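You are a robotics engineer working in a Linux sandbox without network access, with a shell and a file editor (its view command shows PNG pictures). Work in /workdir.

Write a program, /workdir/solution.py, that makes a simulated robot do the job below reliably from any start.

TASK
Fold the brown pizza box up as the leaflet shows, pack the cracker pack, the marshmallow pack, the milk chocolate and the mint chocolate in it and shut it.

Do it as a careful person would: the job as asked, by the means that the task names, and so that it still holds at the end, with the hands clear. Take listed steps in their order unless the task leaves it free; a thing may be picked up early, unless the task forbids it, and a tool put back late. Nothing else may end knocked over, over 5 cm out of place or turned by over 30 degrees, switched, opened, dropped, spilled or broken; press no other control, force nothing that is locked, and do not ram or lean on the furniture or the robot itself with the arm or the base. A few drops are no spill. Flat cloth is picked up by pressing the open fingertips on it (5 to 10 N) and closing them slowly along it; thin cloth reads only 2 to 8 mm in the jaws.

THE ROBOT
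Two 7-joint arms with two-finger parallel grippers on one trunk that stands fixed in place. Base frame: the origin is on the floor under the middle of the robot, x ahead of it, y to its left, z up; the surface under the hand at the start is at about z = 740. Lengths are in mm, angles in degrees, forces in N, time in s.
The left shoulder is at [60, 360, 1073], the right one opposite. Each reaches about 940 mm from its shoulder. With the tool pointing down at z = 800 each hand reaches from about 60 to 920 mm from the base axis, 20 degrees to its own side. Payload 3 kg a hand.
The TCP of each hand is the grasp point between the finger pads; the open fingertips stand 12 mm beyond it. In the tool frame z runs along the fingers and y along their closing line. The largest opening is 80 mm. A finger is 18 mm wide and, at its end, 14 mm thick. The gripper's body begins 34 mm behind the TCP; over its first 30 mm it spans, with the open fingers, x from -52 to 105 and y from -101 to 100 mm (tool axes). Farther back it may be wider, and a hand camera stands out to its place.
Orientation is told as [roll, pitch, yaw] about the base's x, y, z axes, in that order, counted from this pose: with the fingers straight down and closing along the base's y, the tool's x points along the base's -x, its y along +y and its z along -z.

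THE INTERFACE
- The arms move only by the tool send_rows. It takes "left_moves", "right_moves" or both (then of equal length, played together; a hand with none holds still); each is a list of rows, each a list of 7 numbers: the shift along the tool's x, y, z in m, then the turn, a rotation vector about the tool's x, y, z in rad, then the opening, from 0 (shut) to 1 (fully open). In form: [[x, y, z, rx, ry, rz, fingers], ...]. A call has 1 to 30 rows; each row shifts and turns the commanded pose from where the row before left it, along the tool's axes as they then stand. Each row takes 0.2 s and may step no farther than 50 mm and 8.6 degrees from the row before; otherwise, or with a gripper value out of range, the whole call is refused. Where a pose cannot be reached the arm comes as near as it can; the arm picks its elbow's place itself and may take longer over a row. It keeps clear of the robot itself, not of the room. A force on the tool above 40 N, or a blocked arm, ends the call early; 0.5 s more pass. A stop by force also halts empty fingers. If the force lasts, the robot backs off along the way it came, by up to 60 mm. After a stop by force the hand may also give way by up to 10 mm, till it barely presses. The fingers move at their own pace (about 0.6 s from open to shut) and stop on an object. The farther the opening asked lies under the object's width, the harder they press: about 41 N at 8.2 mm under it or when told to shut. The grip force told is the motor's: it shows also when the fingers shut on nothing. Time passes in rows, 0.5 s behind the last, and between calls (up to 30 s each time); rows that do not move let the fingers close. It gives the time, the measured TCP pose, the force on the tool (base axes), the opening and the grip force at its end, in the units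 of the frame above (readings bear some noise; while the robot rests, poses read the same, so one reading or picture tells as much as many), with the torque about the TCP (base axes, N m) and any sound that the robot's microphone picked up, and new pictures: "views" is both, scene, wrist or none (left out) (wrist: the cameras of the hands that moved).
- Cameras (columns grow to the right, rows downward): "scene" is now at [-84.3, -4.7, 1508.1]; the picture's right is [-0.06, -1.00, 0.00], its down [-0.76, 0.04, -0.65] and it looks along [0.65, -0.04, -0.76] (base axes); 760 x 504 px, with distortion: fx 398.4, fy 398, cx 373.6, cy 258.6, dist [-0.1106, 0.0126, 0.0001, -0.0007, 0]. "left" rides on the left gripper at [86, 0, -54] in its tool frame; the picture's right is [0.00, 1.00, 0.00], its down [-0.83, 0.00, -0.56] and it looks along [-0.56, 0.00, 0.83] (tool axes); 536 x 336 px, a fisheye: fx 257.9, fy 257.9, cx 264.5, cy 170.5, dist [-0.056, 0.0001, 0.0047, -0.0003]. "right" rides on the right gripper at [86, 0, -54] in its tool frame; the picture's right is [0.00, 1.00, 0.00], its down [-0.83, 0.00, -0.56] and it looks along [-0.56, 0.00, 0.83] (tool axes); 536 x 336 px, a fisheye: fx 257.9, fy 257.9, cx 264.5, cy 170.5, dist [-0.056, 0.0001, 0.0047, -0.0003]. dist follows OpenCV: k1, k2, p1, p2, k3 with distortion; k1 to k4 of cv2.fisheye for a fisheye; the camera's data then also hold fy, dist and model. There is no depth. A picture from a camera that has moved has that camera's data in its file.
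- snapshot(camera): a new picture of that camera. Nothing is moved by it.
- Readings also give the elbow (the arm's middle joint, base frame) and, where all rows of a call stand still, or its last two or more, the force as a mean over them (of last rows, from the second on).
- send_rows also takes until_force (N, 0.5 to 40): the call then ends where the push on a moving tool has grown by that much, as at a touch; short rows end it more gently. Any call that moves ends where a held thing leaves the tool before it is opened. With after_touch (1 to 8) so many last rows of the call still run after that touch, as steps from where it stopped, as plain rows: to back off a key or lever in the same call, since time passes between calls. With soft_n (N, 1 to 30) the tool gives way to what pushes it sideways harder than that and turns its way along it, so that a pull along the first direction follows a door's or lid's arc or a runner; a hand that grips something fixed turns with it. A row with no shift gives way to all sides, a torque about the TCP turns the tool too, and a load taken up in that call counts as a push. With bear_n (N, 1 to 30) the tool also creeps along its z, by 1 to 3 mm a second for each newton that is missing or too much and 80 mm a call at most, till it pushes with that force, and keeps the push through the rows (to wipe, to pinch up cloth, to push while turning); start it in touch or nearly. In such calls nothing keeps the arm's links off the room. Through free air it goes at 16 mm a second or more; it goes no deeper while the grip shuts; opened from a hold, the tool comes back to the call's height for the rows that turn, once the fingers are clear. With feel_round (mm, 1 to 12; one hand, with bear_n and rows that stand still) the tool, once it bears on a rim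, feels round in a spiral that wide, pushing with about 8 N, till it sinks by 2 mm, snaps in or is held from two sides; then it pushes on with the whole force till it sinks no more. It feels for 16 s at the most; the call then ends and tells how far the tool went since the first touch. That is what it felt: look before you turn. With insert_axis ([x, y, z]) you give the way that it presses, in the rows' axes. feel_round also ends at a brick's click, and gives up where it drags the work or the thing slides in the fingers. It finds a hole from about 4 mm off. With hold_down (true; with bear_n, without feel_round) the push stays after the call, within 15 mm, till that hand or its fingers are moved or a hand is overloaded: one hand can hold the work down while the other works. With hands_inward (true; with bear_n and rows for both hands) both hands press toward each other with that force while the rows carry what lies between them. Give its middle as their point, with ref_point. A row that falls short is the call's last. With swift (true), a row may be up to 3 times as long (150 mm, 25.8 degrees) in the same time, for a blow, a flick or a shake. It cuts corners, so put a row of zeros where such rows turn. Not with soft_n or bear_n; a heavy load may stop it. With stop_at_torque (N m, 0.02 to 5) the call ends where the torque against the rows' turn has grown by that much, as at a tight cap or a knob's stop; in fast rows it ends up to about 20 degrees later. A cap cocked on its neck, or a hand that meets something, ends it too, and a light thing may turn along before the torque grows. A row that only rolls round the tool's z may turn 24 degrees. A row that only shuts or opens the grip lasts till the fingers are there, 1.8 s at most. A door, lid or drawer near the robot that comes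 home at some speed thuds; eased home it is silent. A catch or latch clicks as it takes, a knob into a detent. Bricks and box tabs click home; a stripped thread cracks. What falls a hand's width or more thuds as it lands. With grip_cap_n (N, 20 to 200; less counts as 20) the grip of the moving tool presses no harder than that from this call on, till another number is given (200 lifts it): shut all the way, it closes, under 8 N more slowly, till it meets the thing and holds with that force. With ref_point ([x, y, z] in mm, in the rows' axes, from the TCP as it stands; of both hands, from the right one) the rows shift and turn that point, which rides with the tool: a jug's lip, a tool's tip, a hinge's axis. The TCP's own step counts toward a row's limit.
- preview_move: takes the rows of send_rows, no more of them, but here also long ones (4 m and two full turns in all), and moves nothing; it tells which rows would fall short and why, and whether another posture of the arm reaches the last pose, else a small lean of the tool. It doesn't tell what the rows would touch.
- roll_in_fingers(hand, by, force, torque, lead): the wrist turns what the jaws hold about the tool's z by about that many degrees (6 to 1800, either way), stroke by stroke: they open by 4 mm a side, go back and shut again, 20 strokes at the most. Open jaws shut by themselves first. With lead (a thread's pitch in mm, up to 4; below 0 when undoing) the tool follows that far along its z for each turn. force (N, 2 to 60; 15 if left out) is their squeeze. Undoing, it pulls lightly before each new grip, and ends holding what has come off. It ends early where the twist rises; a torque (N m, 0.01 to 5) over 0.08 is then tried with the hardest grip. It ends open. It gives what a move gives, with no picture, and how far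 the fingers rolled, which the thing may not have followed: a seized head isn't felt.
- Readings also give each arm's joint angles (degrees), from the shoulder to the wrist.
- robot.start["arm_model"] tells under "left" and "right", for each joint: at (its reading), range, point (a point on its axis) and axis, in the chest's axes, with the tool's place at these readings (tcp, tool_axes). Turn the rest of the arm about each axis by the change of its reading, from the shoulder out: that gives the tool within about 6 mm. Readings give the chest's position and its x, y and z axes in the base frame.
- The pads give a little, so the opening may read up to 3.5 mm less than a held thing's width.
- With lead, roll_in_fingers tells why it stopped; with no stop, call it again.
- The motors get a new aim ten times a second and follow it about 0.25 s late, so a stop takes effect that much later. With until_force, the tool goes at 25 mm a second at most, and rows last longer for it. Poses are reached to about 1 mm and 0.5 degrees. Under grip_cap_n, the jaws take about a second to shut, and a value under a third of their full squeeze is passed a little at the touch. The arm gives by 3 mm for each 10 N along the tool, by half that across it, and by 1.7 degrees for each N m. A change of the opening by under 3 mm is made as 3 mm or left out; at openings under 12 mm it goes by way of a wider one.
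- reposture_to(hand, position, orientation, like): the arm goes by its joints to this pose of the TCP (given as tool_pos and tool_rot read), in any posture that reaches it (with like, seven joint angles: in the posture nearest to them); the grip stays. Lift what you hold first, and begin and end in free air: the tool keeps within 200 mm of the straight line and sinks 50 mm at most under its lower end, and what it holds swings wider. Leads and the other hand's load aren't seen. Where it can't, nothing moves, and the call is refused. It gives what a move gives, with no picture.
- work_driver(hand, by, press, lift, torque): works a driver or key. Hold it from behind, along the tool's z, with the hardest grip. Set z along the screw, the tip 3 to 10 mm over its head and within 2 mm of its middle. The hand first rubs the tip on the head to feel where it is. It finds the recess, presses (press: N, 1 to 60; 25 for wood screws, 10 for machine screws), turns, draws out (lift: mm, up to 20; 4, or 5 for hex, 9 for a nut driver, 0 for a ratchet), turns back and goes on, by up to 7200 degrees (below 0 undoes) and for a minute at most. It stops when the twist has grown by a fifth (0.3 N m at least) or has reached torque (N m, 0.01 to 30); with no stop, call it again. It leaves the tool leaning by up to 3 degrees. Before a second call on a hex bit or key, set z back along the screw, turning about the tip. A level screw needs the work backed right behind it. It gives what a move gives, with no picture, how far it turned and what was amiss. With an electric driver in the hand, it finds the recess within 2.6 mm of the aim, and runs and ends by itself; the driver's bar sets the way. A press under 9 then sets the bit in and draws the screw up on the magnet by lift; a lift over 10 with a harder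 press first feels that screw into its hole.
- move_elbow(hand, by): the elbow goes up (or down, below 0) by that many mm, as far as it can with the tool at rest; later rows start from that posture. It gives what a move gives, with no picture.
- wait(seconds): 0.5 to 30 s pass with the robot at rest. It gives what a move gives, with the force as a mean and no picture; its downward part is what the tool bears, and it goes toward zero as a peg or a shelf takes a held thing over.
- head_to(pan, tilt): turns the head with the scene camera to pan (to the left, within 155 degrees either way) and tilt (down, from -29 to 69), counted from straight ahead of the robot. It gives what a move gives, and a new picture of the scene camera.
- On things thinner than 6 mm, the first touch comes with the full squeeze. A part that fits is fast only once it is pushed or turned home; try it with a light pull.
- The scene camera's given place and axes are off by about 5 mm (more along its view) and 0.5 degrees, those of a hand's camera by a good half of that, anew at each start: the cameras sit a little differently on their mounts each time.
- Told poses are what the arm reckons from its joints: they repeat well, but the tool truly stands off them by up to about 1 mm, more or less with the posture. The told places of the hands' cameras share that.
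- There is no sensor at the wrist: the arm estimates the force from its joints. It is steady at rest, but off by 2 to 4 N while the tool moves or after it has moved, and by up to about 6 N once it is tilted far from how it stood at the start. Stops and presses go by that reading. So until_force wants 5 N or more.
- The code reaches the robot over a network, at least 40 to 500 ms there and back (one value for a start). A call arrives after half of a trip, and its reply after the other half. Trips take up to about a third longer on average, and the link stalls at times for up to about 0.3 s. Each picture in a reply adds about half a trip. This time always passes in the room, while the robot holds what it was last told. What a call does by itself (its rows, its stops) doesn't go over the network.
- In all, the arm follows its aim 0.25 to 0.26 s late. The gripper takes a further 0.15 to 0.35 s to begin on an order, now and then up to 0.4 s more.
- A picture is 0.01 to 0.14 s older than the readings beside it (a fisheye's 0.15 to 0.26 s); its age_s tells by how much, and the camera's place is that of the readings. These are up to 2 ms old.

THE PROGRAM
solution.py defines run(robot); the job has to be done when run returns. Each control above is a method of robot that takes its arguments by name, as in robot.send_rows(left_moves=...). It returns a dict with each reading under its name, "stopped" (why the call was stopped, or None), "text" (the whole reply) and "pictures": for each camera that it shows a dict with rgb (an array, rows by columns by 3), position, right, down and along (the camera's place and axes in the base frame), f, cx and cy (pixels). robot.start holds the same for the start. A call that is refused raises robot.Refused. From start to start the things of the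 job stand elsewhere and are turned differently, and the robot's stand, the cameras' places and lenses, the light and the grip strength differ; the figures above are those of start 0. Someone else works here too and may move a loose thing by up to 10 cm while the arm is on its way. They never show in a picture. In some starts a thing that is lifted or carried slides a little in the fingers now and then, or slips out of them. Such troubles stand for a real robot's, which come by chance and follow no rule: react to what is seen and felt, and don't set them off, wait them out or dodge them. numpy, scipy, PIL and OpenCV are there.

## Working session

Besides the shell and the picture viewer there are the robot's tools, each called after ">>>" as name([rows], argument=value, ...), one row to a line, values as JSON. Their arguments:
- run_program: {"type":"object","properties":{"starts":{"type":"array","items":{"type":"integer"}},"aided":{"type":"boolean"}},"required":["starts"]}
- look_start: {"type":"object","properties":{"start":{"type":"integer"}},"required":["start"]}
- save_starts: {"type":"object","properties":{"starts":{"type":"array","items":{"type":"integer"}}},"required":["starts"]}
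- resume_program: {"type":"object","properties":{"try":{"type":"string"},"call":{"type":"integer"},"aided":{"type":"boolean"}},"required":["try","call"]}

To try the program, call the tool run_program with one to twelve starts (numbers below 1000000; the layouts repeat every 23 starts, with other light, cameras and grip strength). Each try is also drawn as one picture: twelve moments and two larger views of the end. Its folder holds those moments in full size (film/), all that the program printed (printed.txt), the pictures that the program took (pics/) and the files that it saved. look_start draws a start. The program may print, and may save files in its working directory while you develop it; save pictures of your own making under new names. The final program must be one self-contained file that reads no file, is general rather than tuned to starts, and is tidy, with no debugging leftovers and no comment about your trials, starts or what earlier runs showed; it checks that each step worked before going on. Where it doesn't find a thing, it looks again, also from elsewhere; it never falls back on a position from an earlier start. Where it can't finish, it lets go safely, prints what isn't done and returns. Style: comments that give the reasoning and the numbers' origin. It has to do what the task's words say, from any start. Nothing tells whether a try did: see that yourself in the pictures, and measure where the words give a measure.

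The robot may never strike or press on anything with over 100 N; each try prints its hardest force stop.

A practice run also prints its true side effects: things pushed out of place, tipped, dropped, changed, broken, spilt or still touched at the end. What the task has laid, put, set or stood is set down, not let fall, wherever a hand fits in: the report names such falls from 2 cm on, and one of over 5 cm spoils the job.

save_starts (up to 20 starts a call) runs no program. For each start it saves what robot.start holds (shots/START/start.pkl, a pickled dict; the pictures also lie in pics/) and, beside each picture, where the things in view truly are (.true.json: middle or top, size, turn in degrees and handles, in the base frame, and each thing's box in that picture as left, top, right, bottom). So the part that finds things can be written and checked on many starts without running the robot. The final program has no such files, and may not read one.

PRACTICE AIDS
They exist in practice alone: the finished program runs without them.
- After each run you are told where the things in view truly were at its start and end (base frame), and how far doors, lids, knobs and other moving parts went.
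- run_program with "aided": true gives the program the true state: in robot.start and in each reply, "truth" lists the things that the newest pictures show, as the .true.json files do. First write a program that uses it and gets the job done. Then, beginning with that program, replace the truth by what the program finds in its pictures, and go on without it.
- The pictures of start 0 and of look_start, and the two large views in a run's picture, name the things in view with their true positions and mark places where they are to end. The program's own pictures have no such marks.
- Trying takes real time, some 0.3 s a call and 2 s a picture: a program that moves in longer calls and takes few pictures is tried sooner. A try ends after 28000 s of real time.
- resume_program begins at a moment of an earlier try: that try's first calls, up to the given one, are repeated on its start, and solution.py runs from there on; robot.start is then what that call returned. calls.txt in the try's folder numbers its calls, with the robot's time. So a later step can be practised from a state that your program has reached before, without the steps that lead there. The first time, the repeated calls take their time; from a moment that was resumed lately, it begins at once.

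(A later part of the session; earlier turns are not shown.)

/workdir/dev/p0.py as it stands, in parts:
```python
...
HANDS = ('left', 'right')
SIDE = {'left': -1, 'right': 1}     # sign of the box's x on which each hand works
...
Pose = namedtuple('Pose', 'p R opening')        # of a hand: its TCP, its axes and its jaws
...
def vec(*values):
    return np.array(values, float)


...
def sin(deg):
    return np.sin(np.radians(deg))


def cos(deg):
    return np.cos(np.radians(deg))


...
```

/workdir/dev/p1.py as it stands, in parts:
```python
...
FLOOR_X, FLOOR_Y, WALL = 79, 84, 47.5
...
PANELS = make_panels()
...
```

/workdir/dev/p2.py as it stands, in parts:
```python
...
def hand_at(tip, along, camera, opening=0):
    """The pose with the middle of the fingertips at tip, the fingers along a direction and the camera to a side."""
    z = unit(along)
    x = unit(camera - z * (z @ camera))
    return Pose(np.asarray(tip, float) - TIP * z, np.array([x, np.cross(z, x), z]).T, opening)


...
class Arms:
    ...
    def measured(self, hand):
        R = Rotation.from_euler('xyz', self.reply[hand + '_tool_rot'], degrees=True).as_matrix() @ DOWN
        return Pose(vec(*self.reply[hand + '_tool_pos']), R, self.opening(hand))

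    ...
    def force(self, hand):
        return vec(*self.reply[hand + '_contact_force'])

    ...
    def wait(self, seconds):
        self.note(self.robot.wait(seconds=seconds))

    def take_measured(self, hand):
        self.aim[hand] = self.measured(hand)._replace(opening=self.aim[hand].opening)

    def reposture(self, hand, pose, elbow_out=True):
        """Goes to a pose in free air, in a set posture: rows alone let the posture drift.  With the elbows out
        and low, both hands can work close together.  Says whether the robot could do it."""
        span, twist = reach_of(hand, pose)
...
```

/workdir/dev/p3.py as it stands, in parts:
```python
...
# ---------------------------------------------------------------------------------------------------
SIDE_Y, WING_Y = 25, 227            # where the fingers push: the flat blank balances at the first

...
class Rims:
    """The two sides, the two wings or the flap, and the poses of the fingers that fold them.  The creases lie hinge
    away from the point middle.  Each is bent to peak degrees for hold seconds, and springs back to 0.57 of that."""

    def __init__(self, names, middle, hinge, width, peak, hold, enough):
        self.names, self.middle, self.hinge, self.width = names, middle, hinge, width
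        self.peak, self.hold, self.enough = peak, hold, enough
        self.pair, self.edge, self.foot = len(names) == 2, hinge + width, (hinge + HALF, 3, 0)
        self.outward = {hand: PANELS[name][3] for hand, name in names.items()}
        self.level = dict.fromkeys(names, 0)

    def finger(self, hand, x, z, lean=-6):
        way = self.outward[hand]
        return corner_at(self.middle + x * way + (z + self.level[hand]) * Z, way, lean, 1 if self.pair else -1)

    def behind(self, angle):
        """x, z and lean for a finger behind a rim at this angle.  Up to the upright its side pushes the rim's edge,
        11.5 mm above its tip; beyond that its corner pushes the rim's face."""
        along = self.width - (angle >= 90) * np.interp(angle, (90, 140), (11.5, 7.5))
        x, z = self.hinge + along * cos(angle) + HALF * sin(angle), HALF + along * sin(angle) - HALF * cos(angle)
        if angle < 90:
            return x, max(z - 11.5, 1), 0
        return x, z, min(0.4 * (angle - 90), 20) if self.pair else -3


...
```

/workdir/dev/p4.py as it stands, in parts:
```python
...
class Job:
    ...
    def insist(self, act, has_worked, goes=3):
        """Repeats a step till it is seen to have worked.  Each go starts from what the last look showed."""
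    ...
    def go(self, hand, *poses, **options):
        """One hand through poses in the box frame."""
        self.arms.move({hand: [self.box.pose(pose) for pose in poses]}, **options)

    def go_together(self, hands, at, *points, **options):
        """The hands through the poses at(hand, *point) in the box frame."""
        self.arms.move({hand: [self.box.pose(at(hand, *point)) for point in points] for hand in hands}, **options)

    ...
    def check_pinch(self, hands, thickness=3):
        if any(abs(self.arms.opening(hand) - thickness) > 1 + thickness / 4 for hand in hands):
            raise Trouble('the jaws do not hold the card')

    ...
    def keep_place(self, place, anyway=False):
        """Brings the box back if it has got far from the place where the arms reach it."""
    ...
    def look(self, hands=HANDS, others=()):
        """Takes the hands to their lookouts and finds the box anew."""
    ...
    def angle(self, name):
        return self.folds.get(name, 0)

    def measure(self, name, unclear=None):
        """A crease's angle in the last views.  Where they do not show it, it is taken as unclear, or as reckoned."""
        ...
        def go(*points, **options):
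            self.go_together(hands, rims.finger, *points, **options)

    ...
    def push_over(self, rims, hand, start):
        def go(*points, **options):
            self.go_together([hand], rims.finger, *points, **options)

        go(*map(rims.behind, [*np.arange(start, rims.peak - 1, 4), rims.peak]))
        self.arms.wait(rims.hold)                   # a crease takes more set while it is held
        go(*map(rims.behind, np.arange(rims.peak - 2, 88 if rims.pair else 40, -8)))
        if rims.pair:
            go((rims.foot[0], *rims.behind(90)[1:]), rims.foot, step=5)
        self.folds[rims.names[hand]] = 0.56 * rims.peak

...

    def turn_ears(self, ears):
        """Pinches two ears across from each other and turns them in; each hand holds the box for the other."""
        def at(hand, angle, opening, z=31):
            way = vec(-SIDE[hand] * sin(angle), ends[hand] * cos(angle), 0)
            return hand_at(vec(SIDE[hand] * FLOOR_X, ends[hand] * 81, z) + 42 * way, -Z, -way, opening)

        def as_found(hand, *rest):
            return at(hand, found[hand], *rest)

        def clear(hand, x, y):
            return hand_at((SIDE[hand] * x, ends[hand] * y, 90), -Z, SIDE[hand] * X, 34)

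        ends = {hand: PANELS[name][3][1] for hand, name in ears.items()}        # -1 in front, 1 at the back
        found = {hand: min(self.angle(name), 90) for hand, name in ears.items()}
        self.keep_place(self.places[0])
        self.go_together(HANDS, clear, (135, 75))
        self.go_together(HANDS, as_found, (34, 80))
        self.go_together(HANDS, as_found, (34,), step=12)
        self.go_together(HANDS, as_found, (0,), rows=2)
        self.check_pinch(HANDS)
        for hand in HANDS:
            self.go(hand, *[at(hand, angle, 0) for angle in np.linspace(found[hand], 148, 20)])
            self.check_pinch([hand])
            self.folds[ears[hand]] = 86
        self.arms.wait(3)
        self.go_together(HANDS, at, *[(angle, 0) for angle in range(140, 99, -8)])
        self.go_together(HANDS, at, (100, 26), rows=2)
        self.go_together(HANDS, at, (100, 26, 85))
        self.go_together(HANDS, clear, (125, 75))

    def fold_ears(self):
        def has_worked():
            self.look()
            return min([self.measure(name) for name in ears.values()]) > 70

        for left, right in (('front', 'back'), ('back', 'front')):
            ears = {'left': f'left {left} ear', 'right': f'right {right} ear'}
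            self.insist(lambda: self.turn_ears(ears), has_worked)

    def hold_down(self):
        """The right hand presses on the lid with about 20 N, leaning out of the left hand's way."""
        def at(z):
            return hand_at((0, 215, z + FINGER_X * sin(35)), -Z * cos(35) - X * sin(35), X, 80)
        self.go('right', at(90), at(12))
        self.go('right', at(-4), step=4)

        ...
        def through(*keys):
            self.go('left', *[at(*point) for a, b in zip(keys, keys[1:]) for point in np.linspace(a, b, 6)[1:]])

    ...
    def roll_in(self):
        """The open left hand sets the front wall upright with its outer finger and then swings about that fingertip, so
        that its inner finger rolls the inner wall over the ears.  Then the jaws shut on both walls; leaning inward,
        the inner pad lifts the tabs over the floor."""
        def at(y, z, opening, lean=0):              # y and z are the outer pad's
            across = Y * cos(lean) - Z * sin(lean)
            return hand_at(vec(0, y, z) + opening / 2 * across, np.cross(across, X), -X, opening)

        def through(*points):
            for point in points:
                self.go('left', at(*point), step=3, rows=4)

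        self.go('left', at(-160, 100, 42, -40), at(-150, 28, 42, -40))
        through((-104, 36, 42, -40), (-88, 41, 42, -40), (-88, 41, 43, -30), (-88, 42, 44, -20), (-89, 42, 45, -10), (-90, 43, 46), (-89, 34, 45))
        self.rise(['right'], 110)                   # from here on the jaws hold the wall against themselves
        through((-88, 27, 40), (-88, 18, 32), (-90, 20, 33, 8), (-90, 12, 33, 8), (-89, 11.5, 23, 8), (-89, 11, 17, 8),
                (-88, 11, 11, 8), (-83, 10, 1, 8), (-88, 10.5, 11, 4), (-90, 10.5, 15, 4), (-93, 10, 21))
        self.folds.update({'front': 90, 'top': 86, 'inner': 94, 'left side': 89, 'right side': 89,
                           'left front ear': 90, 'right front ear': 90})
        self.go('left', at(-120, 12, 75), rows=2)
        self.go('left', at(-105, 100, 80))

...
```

```bash
cd /workdir && grep -l "'fw'" runs/*/log.txt 2>/dev/null; ls runs | wc -l; for s in 21 11 17; do grep -n "box \[" runs/051_start$s/log.txt | grep fold_front | cut -c1-400; done; ls dev
```

```text
runs/047_start0/log.txt
runs/047_start1/log.txt
runs/047_start6/log.txt
runs/051_start11/log.txt
runs/051_start17/log.txt
runs/051_start21/log.txt
runs/051_start4/log.txt
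68
346:211 t378 ['fold_front'] box [525, -100, -89] err [0.3, -0.2, -0.4] share [0.55, 0.19] true {'right back ear': 84, 'right side': 84, 'left back ear': 87, 'right front ear': 84, 'left side': 83, 'inner wall': 4, 'wall top': 54, 'front wall': 36, 'left front ear': 88} est {'left side': 83, 'right side': 83, 'left front ear': 89, 'right back ear': 84, 'left back ear': 89, 'right front ear': 84, 'f
424:272 t443 ['fold_front'] box [594, -106, -88] err [0.8, -0.7, -0.9] share [0.5, 0.16] true {'right back ear': 83, 'right side': 83, 'left back ear': 86, 'right front ear': 83, 'left side': 83, 'wall top': 55, 'front wall': 22, 'left front ear': 87} est {'left side': 89, 'right side': 89, 'left front ear': 90, 'right back ear': 84, 'left back ear': 89, 'right front ear': 90, 'front': 55, 'top': 
445:283 t461 ['fold_front'] box [499, -101, -89] err [-1.1, -1.2, -1.1] share [0.6] true {'right back ear': 83, 'right side': 83, 'left back ear': 86, 'right front ear': 83, 'left side': 83, 'left front ear': 87} est {'left side': 89, 'right side': 89, 'left front ear': 90, 'right back ear': 84, 'left back ear': 89, 'right front ear': 90, 'front': -1, 'top': 52, 'inner': 62}
527:351 t547 ['fold_front'] box [557, -121, -89] err [2.4, 0.3, -0.8] share [0.5, 0.08] true {'right back ear': 83, 'right side': 83, 'left back ear': 86, 'right front ear': 83, 'left side': 83, 'wall top': 58, 'front wall': 21, 'left front ear': 86} est {'left side': 89, 'right side': 89, 'left front ear': 90, 'right back ear': 84, 'left back ear': 89, 'right front ear': 90, 'front': 55, 'top': 5
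548:362 t565 ['fold_front'] box [500, -102, -89] err [-1.8, -0.6, -1.3] share [0.57] true {'right back ear': 83, 'right side': 83, 'left back ear': 86, 'right front ear': 83, 'left side': 83, 'left front ear': 86} est {'left side': 89, 'right side': 89, 'left front ear': 90, 'right back ear': 84, 'left back ear': 89, 'right front ear': 90, 'front': 4, 'top': 52, 'inner': 62}
627:430 t649 ['fold_front'] box [598, -102, -89] err [-0.7, -0.1, -1.2] share [0.52, 0.09] true {'right back ear': 83, 'right side': 84, 'left back ear': 86, 'right front ear': 83, 'left side': 83, 'inner wall': -2, 'wall top': 48, 'front wall': 14, 'left front ear': 86} est {'left side': 89, 'right side': 89, 'left front ear': 90, 'right back ear': 84, 'left back ear': 89, 'right front ear': 90, 
352:211 t390 ['fold_front'] box [502, -100, -90] err [1.3, 2.9, 0.0] share [0.45, 0.26] true {'right back ear': 84, 'right side': 84, 'left back ear': 88, 'left side': 84, 'right front ear': 85, 'front wall': 36, 'wall top': 54, 'inner wall': 3, 'left front ear': 88} est {'left side': 85, 'right side': 83, 'left front ear': 91, 'right back ear': 84, 'left back ear': 88, 'right front ear': 86, 'fro
393:241 t424 ['fold_front'] box [512, -101, -90] err [1.6, 2.6, -0.3] share [0.6] true {'right back ear': 84, 'right side': 84, 'left back ear': 88, 'left side': 84, 'right front ear': 85, 'front wall': 35, 'wall top': 55, 'inner wall': 8, 'left front ear': 88} est {'left side': 85, 'right side': 83, 'left front ear': 91, 'right back ear': 84, 'left back ear': 88, 'right front ear': 86, 'front': 4
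440:277 t461 ['fold_front'] box [524, -104, -89] err [0.9, 2.9, 0.5] share [0.55, 0.35] true {'right back ear': 84, 'right side': 84, 'left back ear': 88, 'left side': 84, 'right front ear': 85, 'front wall': 34, 'wall top': 55, 'inner wall': 8, 'left front ear': 88} est {'left side': 85, 'right side': 83, 'left front ear': 91, 'right back ear': 84, 'left back ear': 88, 'right front ear': 86, 'fro
487:311 t500 ['fold_front'] box [575, -106, -89] err [1.5, 2.8, 0.3] share [0.61, 0.22] true {'right back ear': 84, 'right side': 84, 'left back ear': 87, 'left side': 84, 'right front ear': 85, 'front wall': 35, 'wall top': 56, 'inner wall': 16, 'left front ear': 87} est {'left side': 85, 'right side': 83, 'left front ear': 91, 'right back ear': 84, 'left back ear': 88, 'right front ear': 86, 'fr
340:225 t373 ['fold_front'] box [497, -102, -89] err [-1.2, -0.1, 0.1] share [0.57] true {'right side': 84, 'right back ear': 83, 'right front ear': 86, 'front wall': 51, 'wall top': 52, 'left side': 84, 'inner wall': 62, 'left front ear': 88, 'left back ear': 87} est {'left side': 89, 'right side': 89, 'left front ear': 90, 'right back ear': 85, 'left back ear': 88, 'right front ear': 90, 'front'
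407:282 t429 ['fold_front'] box [496, -103, -89] err [0.3, -1.3, -0.2] share [0.81] true {'right side': 89, 'right back ear': 83, 'right front ear': 90, 'front wall': 89, 'wall top': 88, 'left side': 89, 'inner wall': 92, 'left front ear': 90, 'left back ear': 86} est {'left side': 89, 'right side': 89, 'left front ear': 90, 'right back ear': 85, 'left back ear': 88, 'right front ear': 90, 'front'
cal043.pkl
dr.py
dry.py
dryjob.py
e1.py
e10.py
e11.py
e12.py
e13.py
e14.py
e15.py
e16.py
e17.py
e18.py
e19.py
e2.py
e20.py
e21.py
e22.py
e23.py
e24.py
e3.py
e4.py
e5.py
e6.py
e7.py
e8.py
e9.py
hook.py
k1.py
k2.py
k3.py
kin.py
lib0.py
lib1.py
lib2.py
mk.sh
mkres.py
mont.py
p0.py
p1.py
p1_old.py
p1b.py
p2.py
p2_047.py
p3.py
p3_047.py
p3_049.py
p4.py
p4_047.py
p4_049.py
res.py
tables.pkl
top.py
viz.py
vt.py
x1.py
x2.py
```

```bash
cd /workdir && for s in 0 1 6; do echo == $s; awk '/>> crease_top/{f=1} f{print} />> look/{if(f)exit}' runs/047_start$s/log.txt | grep -v ">>" | sed -e 's/| \[[-0-9]*, 21[0-9], [0-9]*\].* o[0-9.]* //' -e "s/'//g" -e 's/ (\[.*//' | cut -c1-110 | paste - - | head -16| cut -c1-200; done; echo; echo 17 second go;  awk '/>> roll_in/{n++} n==2{print} />> look/{if(n==2)exit}' runs/051_start17/log.txt | grep -v ">>" | sed -e 's/| \[[-0-9]*, 21[0-9], [0-9]*\].* o[0-9.]* //' -e "s/'//g" -e 's/ (\[.*//' | cut -c1-110 | paste - - | head -24| cut -c1-200
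```

```text
== 0
144 t280 L12 | [0, -161, 121] F[2, 1, -2] o60.3 	145 t282 L5 | [0, -133, 75] F[2, 3, 1] o60.3 
146 t283 L2 | [0, -134, 75] F[1, 3, 1] o2.7 	147 t289 L25 | [0, -92, 63] F[-3, 1, 8] o2.7 
148 t292 wait  | [0, -92, 62] F[-2, 2, 7] o2.7 	149 t294 L5 | [0, -108, 78] F[-2, 2, -1] o2.7 
150 t296 L2 | [0, -108, 78] F[-2, 1, -1] o29.5 	151 t297 L3 | [0, -117, 121] F[2, 2, 0] o29.5 
152 t299 L6 | [0, -112, 93] F[0, 0, 1] o39.5 	        true {rfe: 85, wt: 58, iw: 2, fw: 66, lfe: 87}
154 t301 L5 | [0, -99, 87] F[-1, -1, 3] o39.5 	        true {rfe: 86, wt: 68, iw: 4, fw: 70, lfe: 87}
156 t303 L8 | [0, -84, 72] F[-2, 0, 3] o42.6 	        true {rfe: 97, wt: 78, iw: 9, fw: 81, lfe: 94}
158 t305 L5 | [0, -75, 64] F[-2, -2, 6] o45.4 	        true {rfe: 109, wt: 80, iw: 9, fw: 91, lfe: 106}
160 t306 L4 | [1, -69, 60] F[-2, -5, 13] o44.9 	        true {rfe: 108, wt: 82, iw: 14, fw: 91, lfe: 107}
162 t308 L4 | [2, -67, 51] F[0, -2, 13] o45.5 	        true {rs: 92, rfe: 103, wt: 81, iw: 31, fw: 91, lfe: 102}
164 t309 L4 | [1, -69, 40] F[0, 4, 4] o40.6 	        true {rs: 90, rfe: 90, wt: 97, iw: 33, fw: 89, lfe: 91}
166 t310 L4 | [0, -72, 32] F[-1, 3, 4] o31.8 	        true {rs: 90, rfe: 90, wt: 98, iw: 52, fw: 89, lfe: 90}
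168 t312 L4 | [1, -72, 32] F[-1, 2, 3] o31.8 	        true {rs: 90, rfe: 90, wt: 97, iw: 56, fw: 89, lfe: 90}
170 t313 L4 | [0, -72, 24] F[1, 3, 4] o31.8 	        true {rs: 90, rfe: 90, wt: 97, iw: 62, fw: 89, lfe: 90}
172 t315 L4 | [0, -73, 24] F[1, 8, 2] o25.1 	        true {rs: 89, rfe: 90, wt: 89, iw: 73, fw: 89, lfe: 90}
174 t316 L4 | [1, -75, 25] F[0, 1, 1] o10.6 stopped in row 2 (right hand): the force on the tool passed its li	        true {rfe: 90, wt: 70, iw: 110, fw: 90, lfe: 90}
== 1
147 t336 L12 | [0, -161, 119] F[0, 0, 0] o60.2 	148 t338 L5 | [0, -132, 75] F[0, -2, -1] o60.2 
149 t340 L2 | [0, -133, 74] F[0, -1, 0] o2.6 	150 t346 L25 | [0, -92, 63] F[0, -4, 5] o2.6 
151 t350 wait  | [0, -92, 63] F[0, -4, 4] o2.6 	152 t351 L5 | [1, -107, 77] F[2, -1, -1] o2.6 
153 t353 L2 | [1, -108, 77] F[1, -2, 0] o29.8 	154 t354 L3 | [0, -116, 120] F[1, -2, -1] o29.8 
155 t357 L6 | [0, -110, 92] F[0, -2, 0] o39.6 	        true {rfe: 85, fw: 67, lfe: 88, iw: 2, wt: 59}
157 t359 L5 | [0, -98, 86] F[-1, -1, 2] o39.6 	        true {rfe: 86, fw: 73, lfe: 88, iw: 4, wt: 67}
159 t362 L8 | [0, -83, 71] F[-1, -1, 4] o42.7 	        true {rfe: 98, fw: 83, lfe: 94, iw: 9, wt: 78}
161 t365 L5 | [1, -76, 64] F[0, -5, 7] o44.9 	        true {rfe: 108, fw: 91, lfe: 104, iw: 11, wt: 79}
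163 t367 L4 | [2, -69, 60] F[1, -8, 13] o44.4 	        true {rfe: 107, fw: 91, lfe: 104, iw: 14, wt: 82}
165 t369 L4 | [0, -67, 47] F[2, -2, 3] o45.6 	        true {rs: 90, rfe: 92, fw: 91, lfe: 93, iw: 21, wt: 94}
167 t371 L4 | [1, -68, 40] F[1, -1, 6] o39.6 	        true {rs: 90, rfe: 90, fw: 89, lfe: 90, iw: 32, wt: 98}
169 t373 L4 | [0, -66, 38] F[0, -1, 0] o32.6 stopped in row 3 (right hand): the force on the tool passed its l	        true {rs: 90, rfe: 90, fw: 89, lfe: 90, iw: 39, wt: 97}
171 t376 L6R6 | [0, -72, 32] F[-1, 1, 4] o32.2 	        true {rfe: 90, fw: 89, lfe: 90, iw: 51, wt: 98}
173 t378 L4 | [0, -72, 32] F[0, 2, 4] o32.2 	        true {rfe: 90, fw: 89, lfe: 90, iw: 56, wt: 97}
175 t380 L4 | [0, -72, 24] F[0, 0, 4] o32.2 	        true {rfe: 90, fw: 89, lfe: 90, iw: 62, wt: 97}
177 t383 L4 | [0, -73, 24] F[1, 8, 1] o25.7 	        true {rs: 89, rfe: 90, fw: 89, lfe: 90, iw: 71, wt: 90}
== 6
144 t340 L12 | [-2, -161, 120] F[0, 0, -1] o60.3 	145 t342 L5 | [-1, -134, 75] F[0, 0, -1] o60.3 
146 t345 L2 | [-1, -133, 75] F[0, 2, -2] o2.6 	147 t351 L25 | [-1, -93, 63] F[1, -4, 5] o2.6 
148 t354 wait  | [-1, -92, 63] F[1, -3, 5] o2.6 	149 t356 L5 | [-1, -108, 78] F[2, -1, -1] o2.6 
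150 t358 L2 | [-1, -108, 77] F[2, -1, -1] o29.6 	151 t360 L3 | [-2, -116, 120] F[0, 0, -2] o29.6 
152 t362 L6 | [-1, -111, 92] F[0, -1, -1] o39.4 	        true {fw: 67, lfe: 88, rfe: 85, wt: 58, iw: 3}
154 t364 L5 | [-1, -99, 86] F[1, -1, 1] o39.4 	        true {fw: 72, lfe: 88, rfe: 86, wt: 67, iw: 4}
156 t368 L8 | [-1, -83, 71] F[-1, 0, 4] o42.6 	        true {fw: 83, lfe: 95, rfe: 97, wt: 77, iw: 9}
158 t370 L5 | [-1, -75, 64] F[-1, -5, 6] o45.2 	        true {fw: 91, lfe: 106, rfe: 108, wt: 78, iw: 11}
160 t372 L4 | [0, -69, 60] F[1, -7, 11] o44.9 	        true {fw: 91, lfe: 106, rfe: 108, wt: 82, iw: 14}
162 t375 L4 | [0, -67, 53] F[2, -2, 13] o45.2 	        true {rs: 92, fw: 91, lfe: 104, rfe: 105, wt: 80, iw: 29}
164 t377 L4 | [-1, -69, 41] F[0, 1, 3] o40.6 	        true {ls: 90, fw: 89, lfe: 91, rfe: 90, wt: 97, iw: 31}
166 t379 L4 | [-1, -72, 32] F[1, 3, 3] o31.9 	        true {ls: 90, fw: 89, lfe: 90, rfe: 90, wt: 98, iw: 50}
168 t382 L4 | [-1, -72, 32] F[0, 3, 3] o31.9 	        true {ls: 90, fw: 89, lfe: 90, rfe: 90, wt: 97, iw: 55}
170 t384 L4 | [-1, -73, 24] F[2, 1, 3] o31.9 	        true {ls: 90, fw: 89, lfe: 90, rfe: 90, wt: 97, iw: 61}
172 t386 L4 | [-2, -73, 24] F[0, -2, 1] o24.9 stopped in row 2 (right hand): the force on the tool passed its 	        true {ls: 89, fw: 89, lfe: 90, rfe: 90, wt: 89, iw: 74}
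174 t388 L6R6 | [-1, -73, 22] F[2, 6, 0] o24.9 	        true {fw: 89, lfe: 90, rfe: 90, wt: 86, iw: 78}

17 second go
228 t381 L9 | [-1, -141, 50] F[-2, -1, 2] o42.0 	        true {rfe: 86, fw: 51, wt: 52, iw: 62, lfe: 88}
230 t385 L16 | [-1, -96, 58] F[-1, -2, 4] o42.2 	        true {rfe: 87, fw: 60, wt: 52, iw: 58, lfe: 88}
232 t387 L6 | [-1, -80, 63] F[-1, -4, 2] o42.5 	        true {rfe: 100, fw: 84, wt: 48, iw: 56, lfe: 89}
234 t388 L4 | [-1, -75, 61] F[-1, -2, 2] o42.2 	        true {rfe: 89, fw: 85, wt: 48, iw: 56, lfe: 89}
236 t390 L4 | [-1, -72, 59] F[-2, -1, 1] o42.5 	        true {rfe: 89, fw: 85, wt: 48, iw: 56, lfe: 89}
238 t391 L4 | [-1, -69, 57] F[-3, -2, 1] o45.8 	        true {rfe: 88, fw: 84, wt: 48, iw: 60, lfe: 88}
240 t393 L4 | [-1, -66, 54] F[-2, -3, 2] o45.8 	        true {rs: 84, rfe: 89, fw: 85, wt: 48, iw: 66, lfe: 89}
242 t394 L4 | [-1, -66, 45] F[-1, -1, 2] o45.5 	        true {rs: 85, rfe: 89, fw: 86, wt: 52, iw: 72, lfe: 89}
244 t396 R3 | [-1, -66, 44] F[-2, -2, 2] o45.5 	        true {rs: 85, rfe: 89, fw: 86, wt: 53, ls: 85, iw: 72, lfe: 89}
246 t398 L4 | [-1, -67, 38] F[-1, 0, 3] o39.6 	        true {rs: 86, rfe: 89, fw: 87, wt: 56, ls: 86, iw: 79, lfe: 89}
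248 t399 L4 | [-2, -71, 28] F[-2, 0, 4] o31.9 	        true {rs: 87, rfe: 89, fw: 88, wt: 63, ls: 87, iw: 87, lfe: 89}
250 t401 L4 | [-1, -71, 28] F[-3, -1, 0] o32.1 	        true {rs: 87, rfe: 89, fw: 88, wt: 66, ls: 87, iw: 88, lfe: 89}
252 t403 L4 | [-1, -71, 20] F[-2, 0, 1] o32.1 	        true {rs: 87, rfe: 89, fw: 88, wt: 68, ls: 87, iw: 85, lfe: 89}
254 t404 L4 | [-1, -75, 20] F[-2, 0, 0] o23.1 	        true {rs: 88, rfe: 90, fw: 89, wt: 70, ls: 88, iw: 96, lfe: 90}
256 t406 L4 | [-1, -78, 20] F[-2, 1, 2] o17.8 	        true {rs: 88, rfe: 90, fw: 89, wt: 72, ls: 88, iw: 100, lfe: 90}
258 t408 L4 | [-1, -80, 20] F[-3, -1, 2] o10.6 stopped in row 4 (left hand): the held thing left the tool; the	        true {rs: 88, rfe: 90, fw: 90, wt: 73, ls: 88, iw: 107, lfe: 90}
260 t410 L4R4 | [1, -81, 23] F[-3, 0, 2] o10.1 	        true {rs: 88, rfe: 90, fw: 90, wt: 73, ls: 88, iw: 107, lfe: 90}
262 t411 L4 | [0, -81, 22] F[-3, -1, 2] o10.1 	        true {rs: 88, rfe: 90, fw: 90, wt: 73, ls: 88, iw: 107, lfe: 90}
264 t413 L4 | [0, -82, 22] F[-2, -1, 2] o11.7 	        true {rs: 88, rfe: 90, fw: 90, wt: 75, ls: 88, iw: 104, lfe: 90}
266 t415 L4 | [0, -82, 22] F[-2, -1, 2] o14.7 	        true {rs: 88, rfe: 90, fw: 90, wt: 75, ls: 88, iw: 104, lfe: 90}
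268 t416 L4 | [0, -83, 22] F[-2, 0, 1] o20.7 	        true {rs: 88, rfe: 90, fw: 90, wt: 75, ls: 88, iw: 104, lfe: 90}
270 t418 L2 | [1, -83, 23] F[-2, 0, 1] o74.6 	        true {rs: 88, rfe: 90, fw: 90, wt: 75, ls: 88, iw: 104, lfe: 90}
272 t419 L3 | [0, -65, 112] F[-2, 1, 1] o79.4 	        true {rs: 88, rfe: 90, fw: 90, wt: 75, ls: 88, iw: 104, lfe: 90}
274 t421 L3 | [0, -81, 68] F[-2, 1, 1] o0.0 	275 t423 L7 | [0, -80, 63] F[-9, -1, 25] o0.0  heard: click, click
```

```bash
cd /workdir && for s in 17 4; do echo == $s; awk '/>> roll_in/{n++} n==1{print} />> look/{if(n==1)exit}' runs/051_start$s/log.txt | grep -v ">>" | sed -e 's/| \[[-0-9]*, 21[0-9], [0-9]*\].* o[0-9.]* //' -e "s/'//g" -e 's/stopped in row/STOP/' | cut -c1-110 | paste - - | tail -n +15| cut -c1-220; done
```

```text
== 17
192 t338 L4 | [0, -75, 20] F[-2, 1, 2] o27.5 	        true {rs: 90, rfe: 90, fw: 89, wt: 95, ls: 90, iw: 64, lfe: 90} ([-2, -2, 2], 0)
194 t341 L4 | [0, -79, 20] F[-1, 0, 1] o20.0 	        true {rs: 88, rfe: 90, fw: 89, wt: 76, ls: 88, iw: 93, lfe: 90} ([-2, -2, 2], 0)
196 t342 L4 | [1, -81, 20] F[-1, 0, 3] o13.0 	        true {rs: 88, rfe: 90, fw: 90, wt: 70, ls: 88, iw: 108, lfe: 90} ([-1, -2, 2], 0)
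198 t344 L4 | [0, -81, 20] F[-3, -1, 4] o10.6 	        true {rs: 88, rfe: 90, fw: 90, wt: 70, ls: 88, iw: 110, lfe: 90} ([-1, -1, 2], 0)
200 t346 L4 | [0, -81, 19] F[-1, -1, 2] o11.9 	        true {rs: 88, rfe: 90, fw: 90, wt: 70, ls: 88, iw: 108, lfe: 90} ([-1, -2, 1], 0)
202 t348 L4 | [1, -81, 19] F[-1, 0, 1] o15.0 	        true {rs: 88, rfe: 90, fw: 90, wt: 70, ls: 88, iw: 108, lfe: 90} ([-1, -2, 1], 0)
204 t349 L4 | [0, -82, 19] F[-1, 0, 0] o20.9 	        true {rs: 88, rfe: 90, fw: 90, wt: 70, ls: 88, iw: 108, lfe: 90} ([-1, -2, 1], 0)
206 t351 L2 | [0, -83, 22] F[-2, 0, 0] o75.2 	        true {rs: 88, rfe: 90, fw: 90, wt: 70, ls: 88, iw: 108, lfe: 90} ([-1, -2, 1], 0)
208 t352 L3 | [1, -66, 108] F[-3, -1, 1] o80.1 	        true {rs: 88, rfe: 90, fw: 90, wt: 70, ls: 88, iw: 108, lfe: 90} ([-1, -2, 1], 0)
210 t354 L3 | [1, -81, 65] F[-2, 0, 4] o0.0 	211 t356 L7 | [1, -81, 65] F[-14, -5, 37] o0.0 
212 t357 L2 | [0, -81, 109] F[-2, -1, 1] o0.0 	213 t358 L4 | [-43, -81, 66] F[-2, -2, 4] o0.0 
214 t361 L7 | [-43, -80, 65] F[-1, 0, 2] o9.9 STOP 7 (left hand): the force on the tool passed its limit at 41	215 t362 L4R4 | [-42, -79, 63] F[-9, -2, 29] o0.9 
216 t363 L2 | [-44, -80, 111] F[-2, 1, 1] o0.0 	217 t365 L5 | [44, -81, 69] F[-1, 0, 5] o0.2 
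218 t367 L7 | [44, -79, 63] F[-8, 1, 22] o0.0 	219 t368 L2 | [43, -81, 111] F[-2, -1, 0] o0.0 
== 4
193 t384 L4 | [1, -73, 20] F[2, -2, 5] o32.9 	        true {rs: 90, ls: 90, rfe: 90, iw: 57, wt: 97, lfe: 90, fw: 89} ([-1, -3, 1], 0)
195 t387 L4 | [0, -77, 19] F[1, 0, 1] o16.8 STOP 4 (left hand): the held thing left the tool; the commanded p	        true {rs: 88, ls: 88, rfe: 90, iw: 92, wt: 73, lfe: 90, fw: 89} ([-1, -2, 2], 0)
197 t389 L4R4 | [0, -76, 22] F[1, 1, 0] o23.3 	        true {rs: 88, ls: 88, rfe: 90, iw: 91, wt: 74, lfe: 90, fw: 89} ([-1, -2, 3], 1)
199 t391 L4 | [0, -79, 22] F[0, 0, 0] o18.5 	        true {rs: 88, ls: 88, rfe: 90, iw: 97, wt: 74, lfe: 90, fw: 89} ([-1, -3, 3], 1)
201 t393 L4 | [0, -80, 22] F[0, 1, 0] o10.7 STOP 3 (left hand): the held thing left the tool; the commanded p	        true {rs: 89, ls: 88, rfe: 90, iw: 102, wt: 77, lfe: 90, fw: 90} ([-1, -1, 2], 0)
203 t394 L5R5 | [0, -79, 22] F[1, 0, 1] o11.6 STOP 2 (left hand): the held thing left the tool; the commanded 	        true {rs: 89, ls: 89, rfe: 90, iw: 100, wt: 80, lfe: 90, fw: 90} ([-1, 0, 2], 0)
205 t396 L6R6 | [0, -81, 22] F[1, 1, 1] o11.6  heard: click, click	        true {rs: 89, ls: 89, rfe: 90, iw: 100, wt: 80, lfe: 90, fw: 90} ([-1, -2, 2], 0)
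207 t399 L4 | [0, -81, 22] F[2, 2, 4] o10.4 	        true {rs: 89, ls: 89, rfe: 90, iw: 100, wt: 80, lfe: 90, fw: 90} ([-1, -2, 2], 1)
209 t401 L4 | [0, -82, 22] F[1, 1, 1] o10.1 	        true {rs: 89, ls: 89, rfe: 90, iw: 99, wt: 80, lfe: 90, fw: 90} ([-1, -2, 1], 0)
211 t403 L4 | [0, -82, 22] F[1, 1, 0] o14.6 	        true {rs: 89, ls: 89, rfe: 90, iw: 98, wt: 81, lfe: 90, fw: 90} ([0, -2, 1], 0)
213 t405 L4 | [0, -83, 22] F[1, 0, 1] o20.6 	        true {rs: 89, ls: 89, rfe: 90, iw: 98, wt: 81, lfe: 90, fw: 90} ([0, -2, 1], 0)
215 t407 L2 | [0, -83, 24] F[1, 0, 0] o74.8 	        true {rs: 89, ls: 89, rfe: 90, iw: 98, wt: 81, lfe: 90, fw: 90} ([0, -2, 1], 0)
217 t408 L3 | [0, -66, 112] F[1, 0, 0] o79.8 	        true {rs: 89, ls: 89, rfe: 90, iw: 98, wt: 81, lfe: 90, fw: 90} ([0, -2, 1], 0)
```

```bash
cd /workdir && cp /tmp/p4_a.py dev/p4.py && python3 - <<'E'
p4=open('dev/p4.py').read()
a=p4.index("    def turn_ears(self, ears):"); b=p4.index("    def hold_down(self):")
p4=p4[:a]+'''    def turn_ears(self, ears):
        """Pinches two ears across from each other and turns them in; each hand holds the box for the other."""
        def at(hand, angle, opening, z=31):
            way = vec(-SIDE[hand] * sin(angle), ends[hand] * cos(angle), 0)
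            return hand_at(vec(SIDE[hand] * FLOOR_X, ends[hand] * 81, z) + 42 * way, -Z, -way, opening)

        def as_found(hand, *rest):
            return at(hand, found[hand], *rest)

        def eased(hand, share, *rest):
            return at(hand, share * peaks[hand], *rest)

        def clear(hand, x, y):
            return hand_at((SIDE[hand] * x, ends[hand] * y, 90), -Z, SIDE[hand] * X, 34)

        ends = {hand: PANELS[name][3][1] for hand, name in ears.items()}        # -1 in front, 1 at the back
        found = {hand: min(self.angle(name), 90) for hand, name in ears.items()}
        # The front ears are left with more spring, lest the inner wall wedge them inward as it comes over.
        peaks = {hand: 148 if end > 0 else 124 for hand, end in ends.items()}
        self.keep_place(self.places[0])
        self.go_together(HANDS, clear, (135, 75))
        self.go_together(HANDS, as_found, (34, 80))
        self.go_together(HANDS, as_found, (34,), step=12)
        self.go_together(HANDS, as_found, (0,), rows=2)
        self.check_pinch(HANDS)
        for hand in HANDS:
            self.go(hand, *[at(hand, angle, 0) for angle in np.linspace(found[hand], peaks[hand], 20)])
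            self.check_pinch([hand])
            self.folds[ears[hand]] = SET * peaks[hand]
        self.arms.wait(3)
        self.go_together(HANDS, eased, *[(share, 0) for share in np.linspace(0.95, 0.68, 6)])
        self.go_together(HANDS, eased, (0.68, 26), rows=2)
        self.go_together(HANDS, eased, (0.68, 26, 85))
        self.go_together(HANDS, clear, (125, 75))

    def fold_ears(self):
        def has_worked():
            self.look()
            return min([self.measure(name) for name in ears.values()]) > 60

        for left, right in (('front', 'back'), ('back', 'front')):
            ears = {'left': f'left {left} ear', 'right': f'right {right} ear'}
            self.insist(lambda: self.turn_ears(ears), has_worked)

'''+p4[b:]
p4=p4.replace("0.56 * rims.peak","SET * rims.peak")
p4=p4.replace("""        self.go('left', at(-160, 100, 42, -40), at(-150, 28, 42, -40))
        through((-104, 36, 42, -40),""","""        self.go('left', at(-190, 100, 42, -40), at(-190, 36, 42, -40))
        through((-135, 30, 42, -40), (-104, 36, 42, -40),""")
p4=p4.replace("""(-88, 11, 11, 8), (-83, 10, 1, 8), (-88, 10.5, 11, 4), (-90, 10.5, 15, 4), (-93, 10, 21))""",
"""(-88, 11, 11, 8), (-82, 10, 0, 8), (-81, 10, 0, 0), (-81, 5, 0, 0), (-81, 10, 0, 0), (-88, 10, 15), (-93, 10, 21))""")
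open('dev/p4.py','w').write(p4)
p3=open('dev/p3.py').read()
p3=p3.replace("SIDE_Y, WING_Y = 25, 227 ","SET = 0.57                          # a crease springs back to this share of the angle to which it was bent\nSIDE_Y, WING_Y = 25, 227 ")
p3=p3.replace("Each is bent to peak degrees for hold seconds, and springs back to 0.57 of that.","Each is bent to peak degrees for hold seconds, and should then stay at enough.")
open('dev/p3.py','w').write(p3)
p2=open('dev/p2.py').read()
p2=p2.replace("""    def take_measured(self, hand):
        self.aim[hand] = self.measured(hand)._replace(opening=self.aim[hand].opening)
""","""    def take_measured(self, hand):
        \"\"\"After a stop, rows count from where the arm stands, less what it gives under its load (by the data sheet).\"\"\"
        p, R, _ = self.measured(hand)
        load = self.force(hand) @ R * (np.linalg.norm(self.force(hand)) > 5)
        self.aim[hand] = Pose(p - R @ (load * (0.15, 0.15, 0.3)), R, self.aim[hand].opening)
""")
open('dev/p2.py','w').write(p2)
E
cat > dev/x3.py <<'E'
def _run(robot):
    job = Job(robot)
    try:
        for st in (job.survey, job.set_out, job.fold_sides, job.fold_ears, job.fold_front): st()
    except Trouble as e: print('TROUBLE', e)
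_ins = Job.insist
Job.insist = lambda s, a, h, goes=3: _ins(s, a, h, min(goes, 2) if 'fold_front' in _stack else goes)
E
echo "_TRACE.update(roll_in='left')" > dev/x2.py; dev/mk.sh hook.py x2.py x3.py; cat > dev/tr.sh <<'E'
#!/bin/sh
# tr.sh TRY method nth : compact trace
awk -v m=">> $2" -v k=${3:-1} 'index($0,m){n++} n==k{print} />> look/{if(n==k)exit}' /workdir/runs/$1/log.txt | grep -v ">>" | sed -e 's/| \[[-0-9]*, 21[0-9], [0-9]*\].* o[0-9.]* //' -e "s/'//g" -e 's/stopped in row/STOP/' -e 's/ hand): the//' -e 's/, /,/g' -e 's/: /:/g' -e 's/ *true//' | cut -c1-90 | awk '/^ *\{/{printf " %s", $0; next}{printf "\n%s", $0}END{print ""}'
E
chmod +x dev/tr.sh
```

```text
1800 ../solution.py
```

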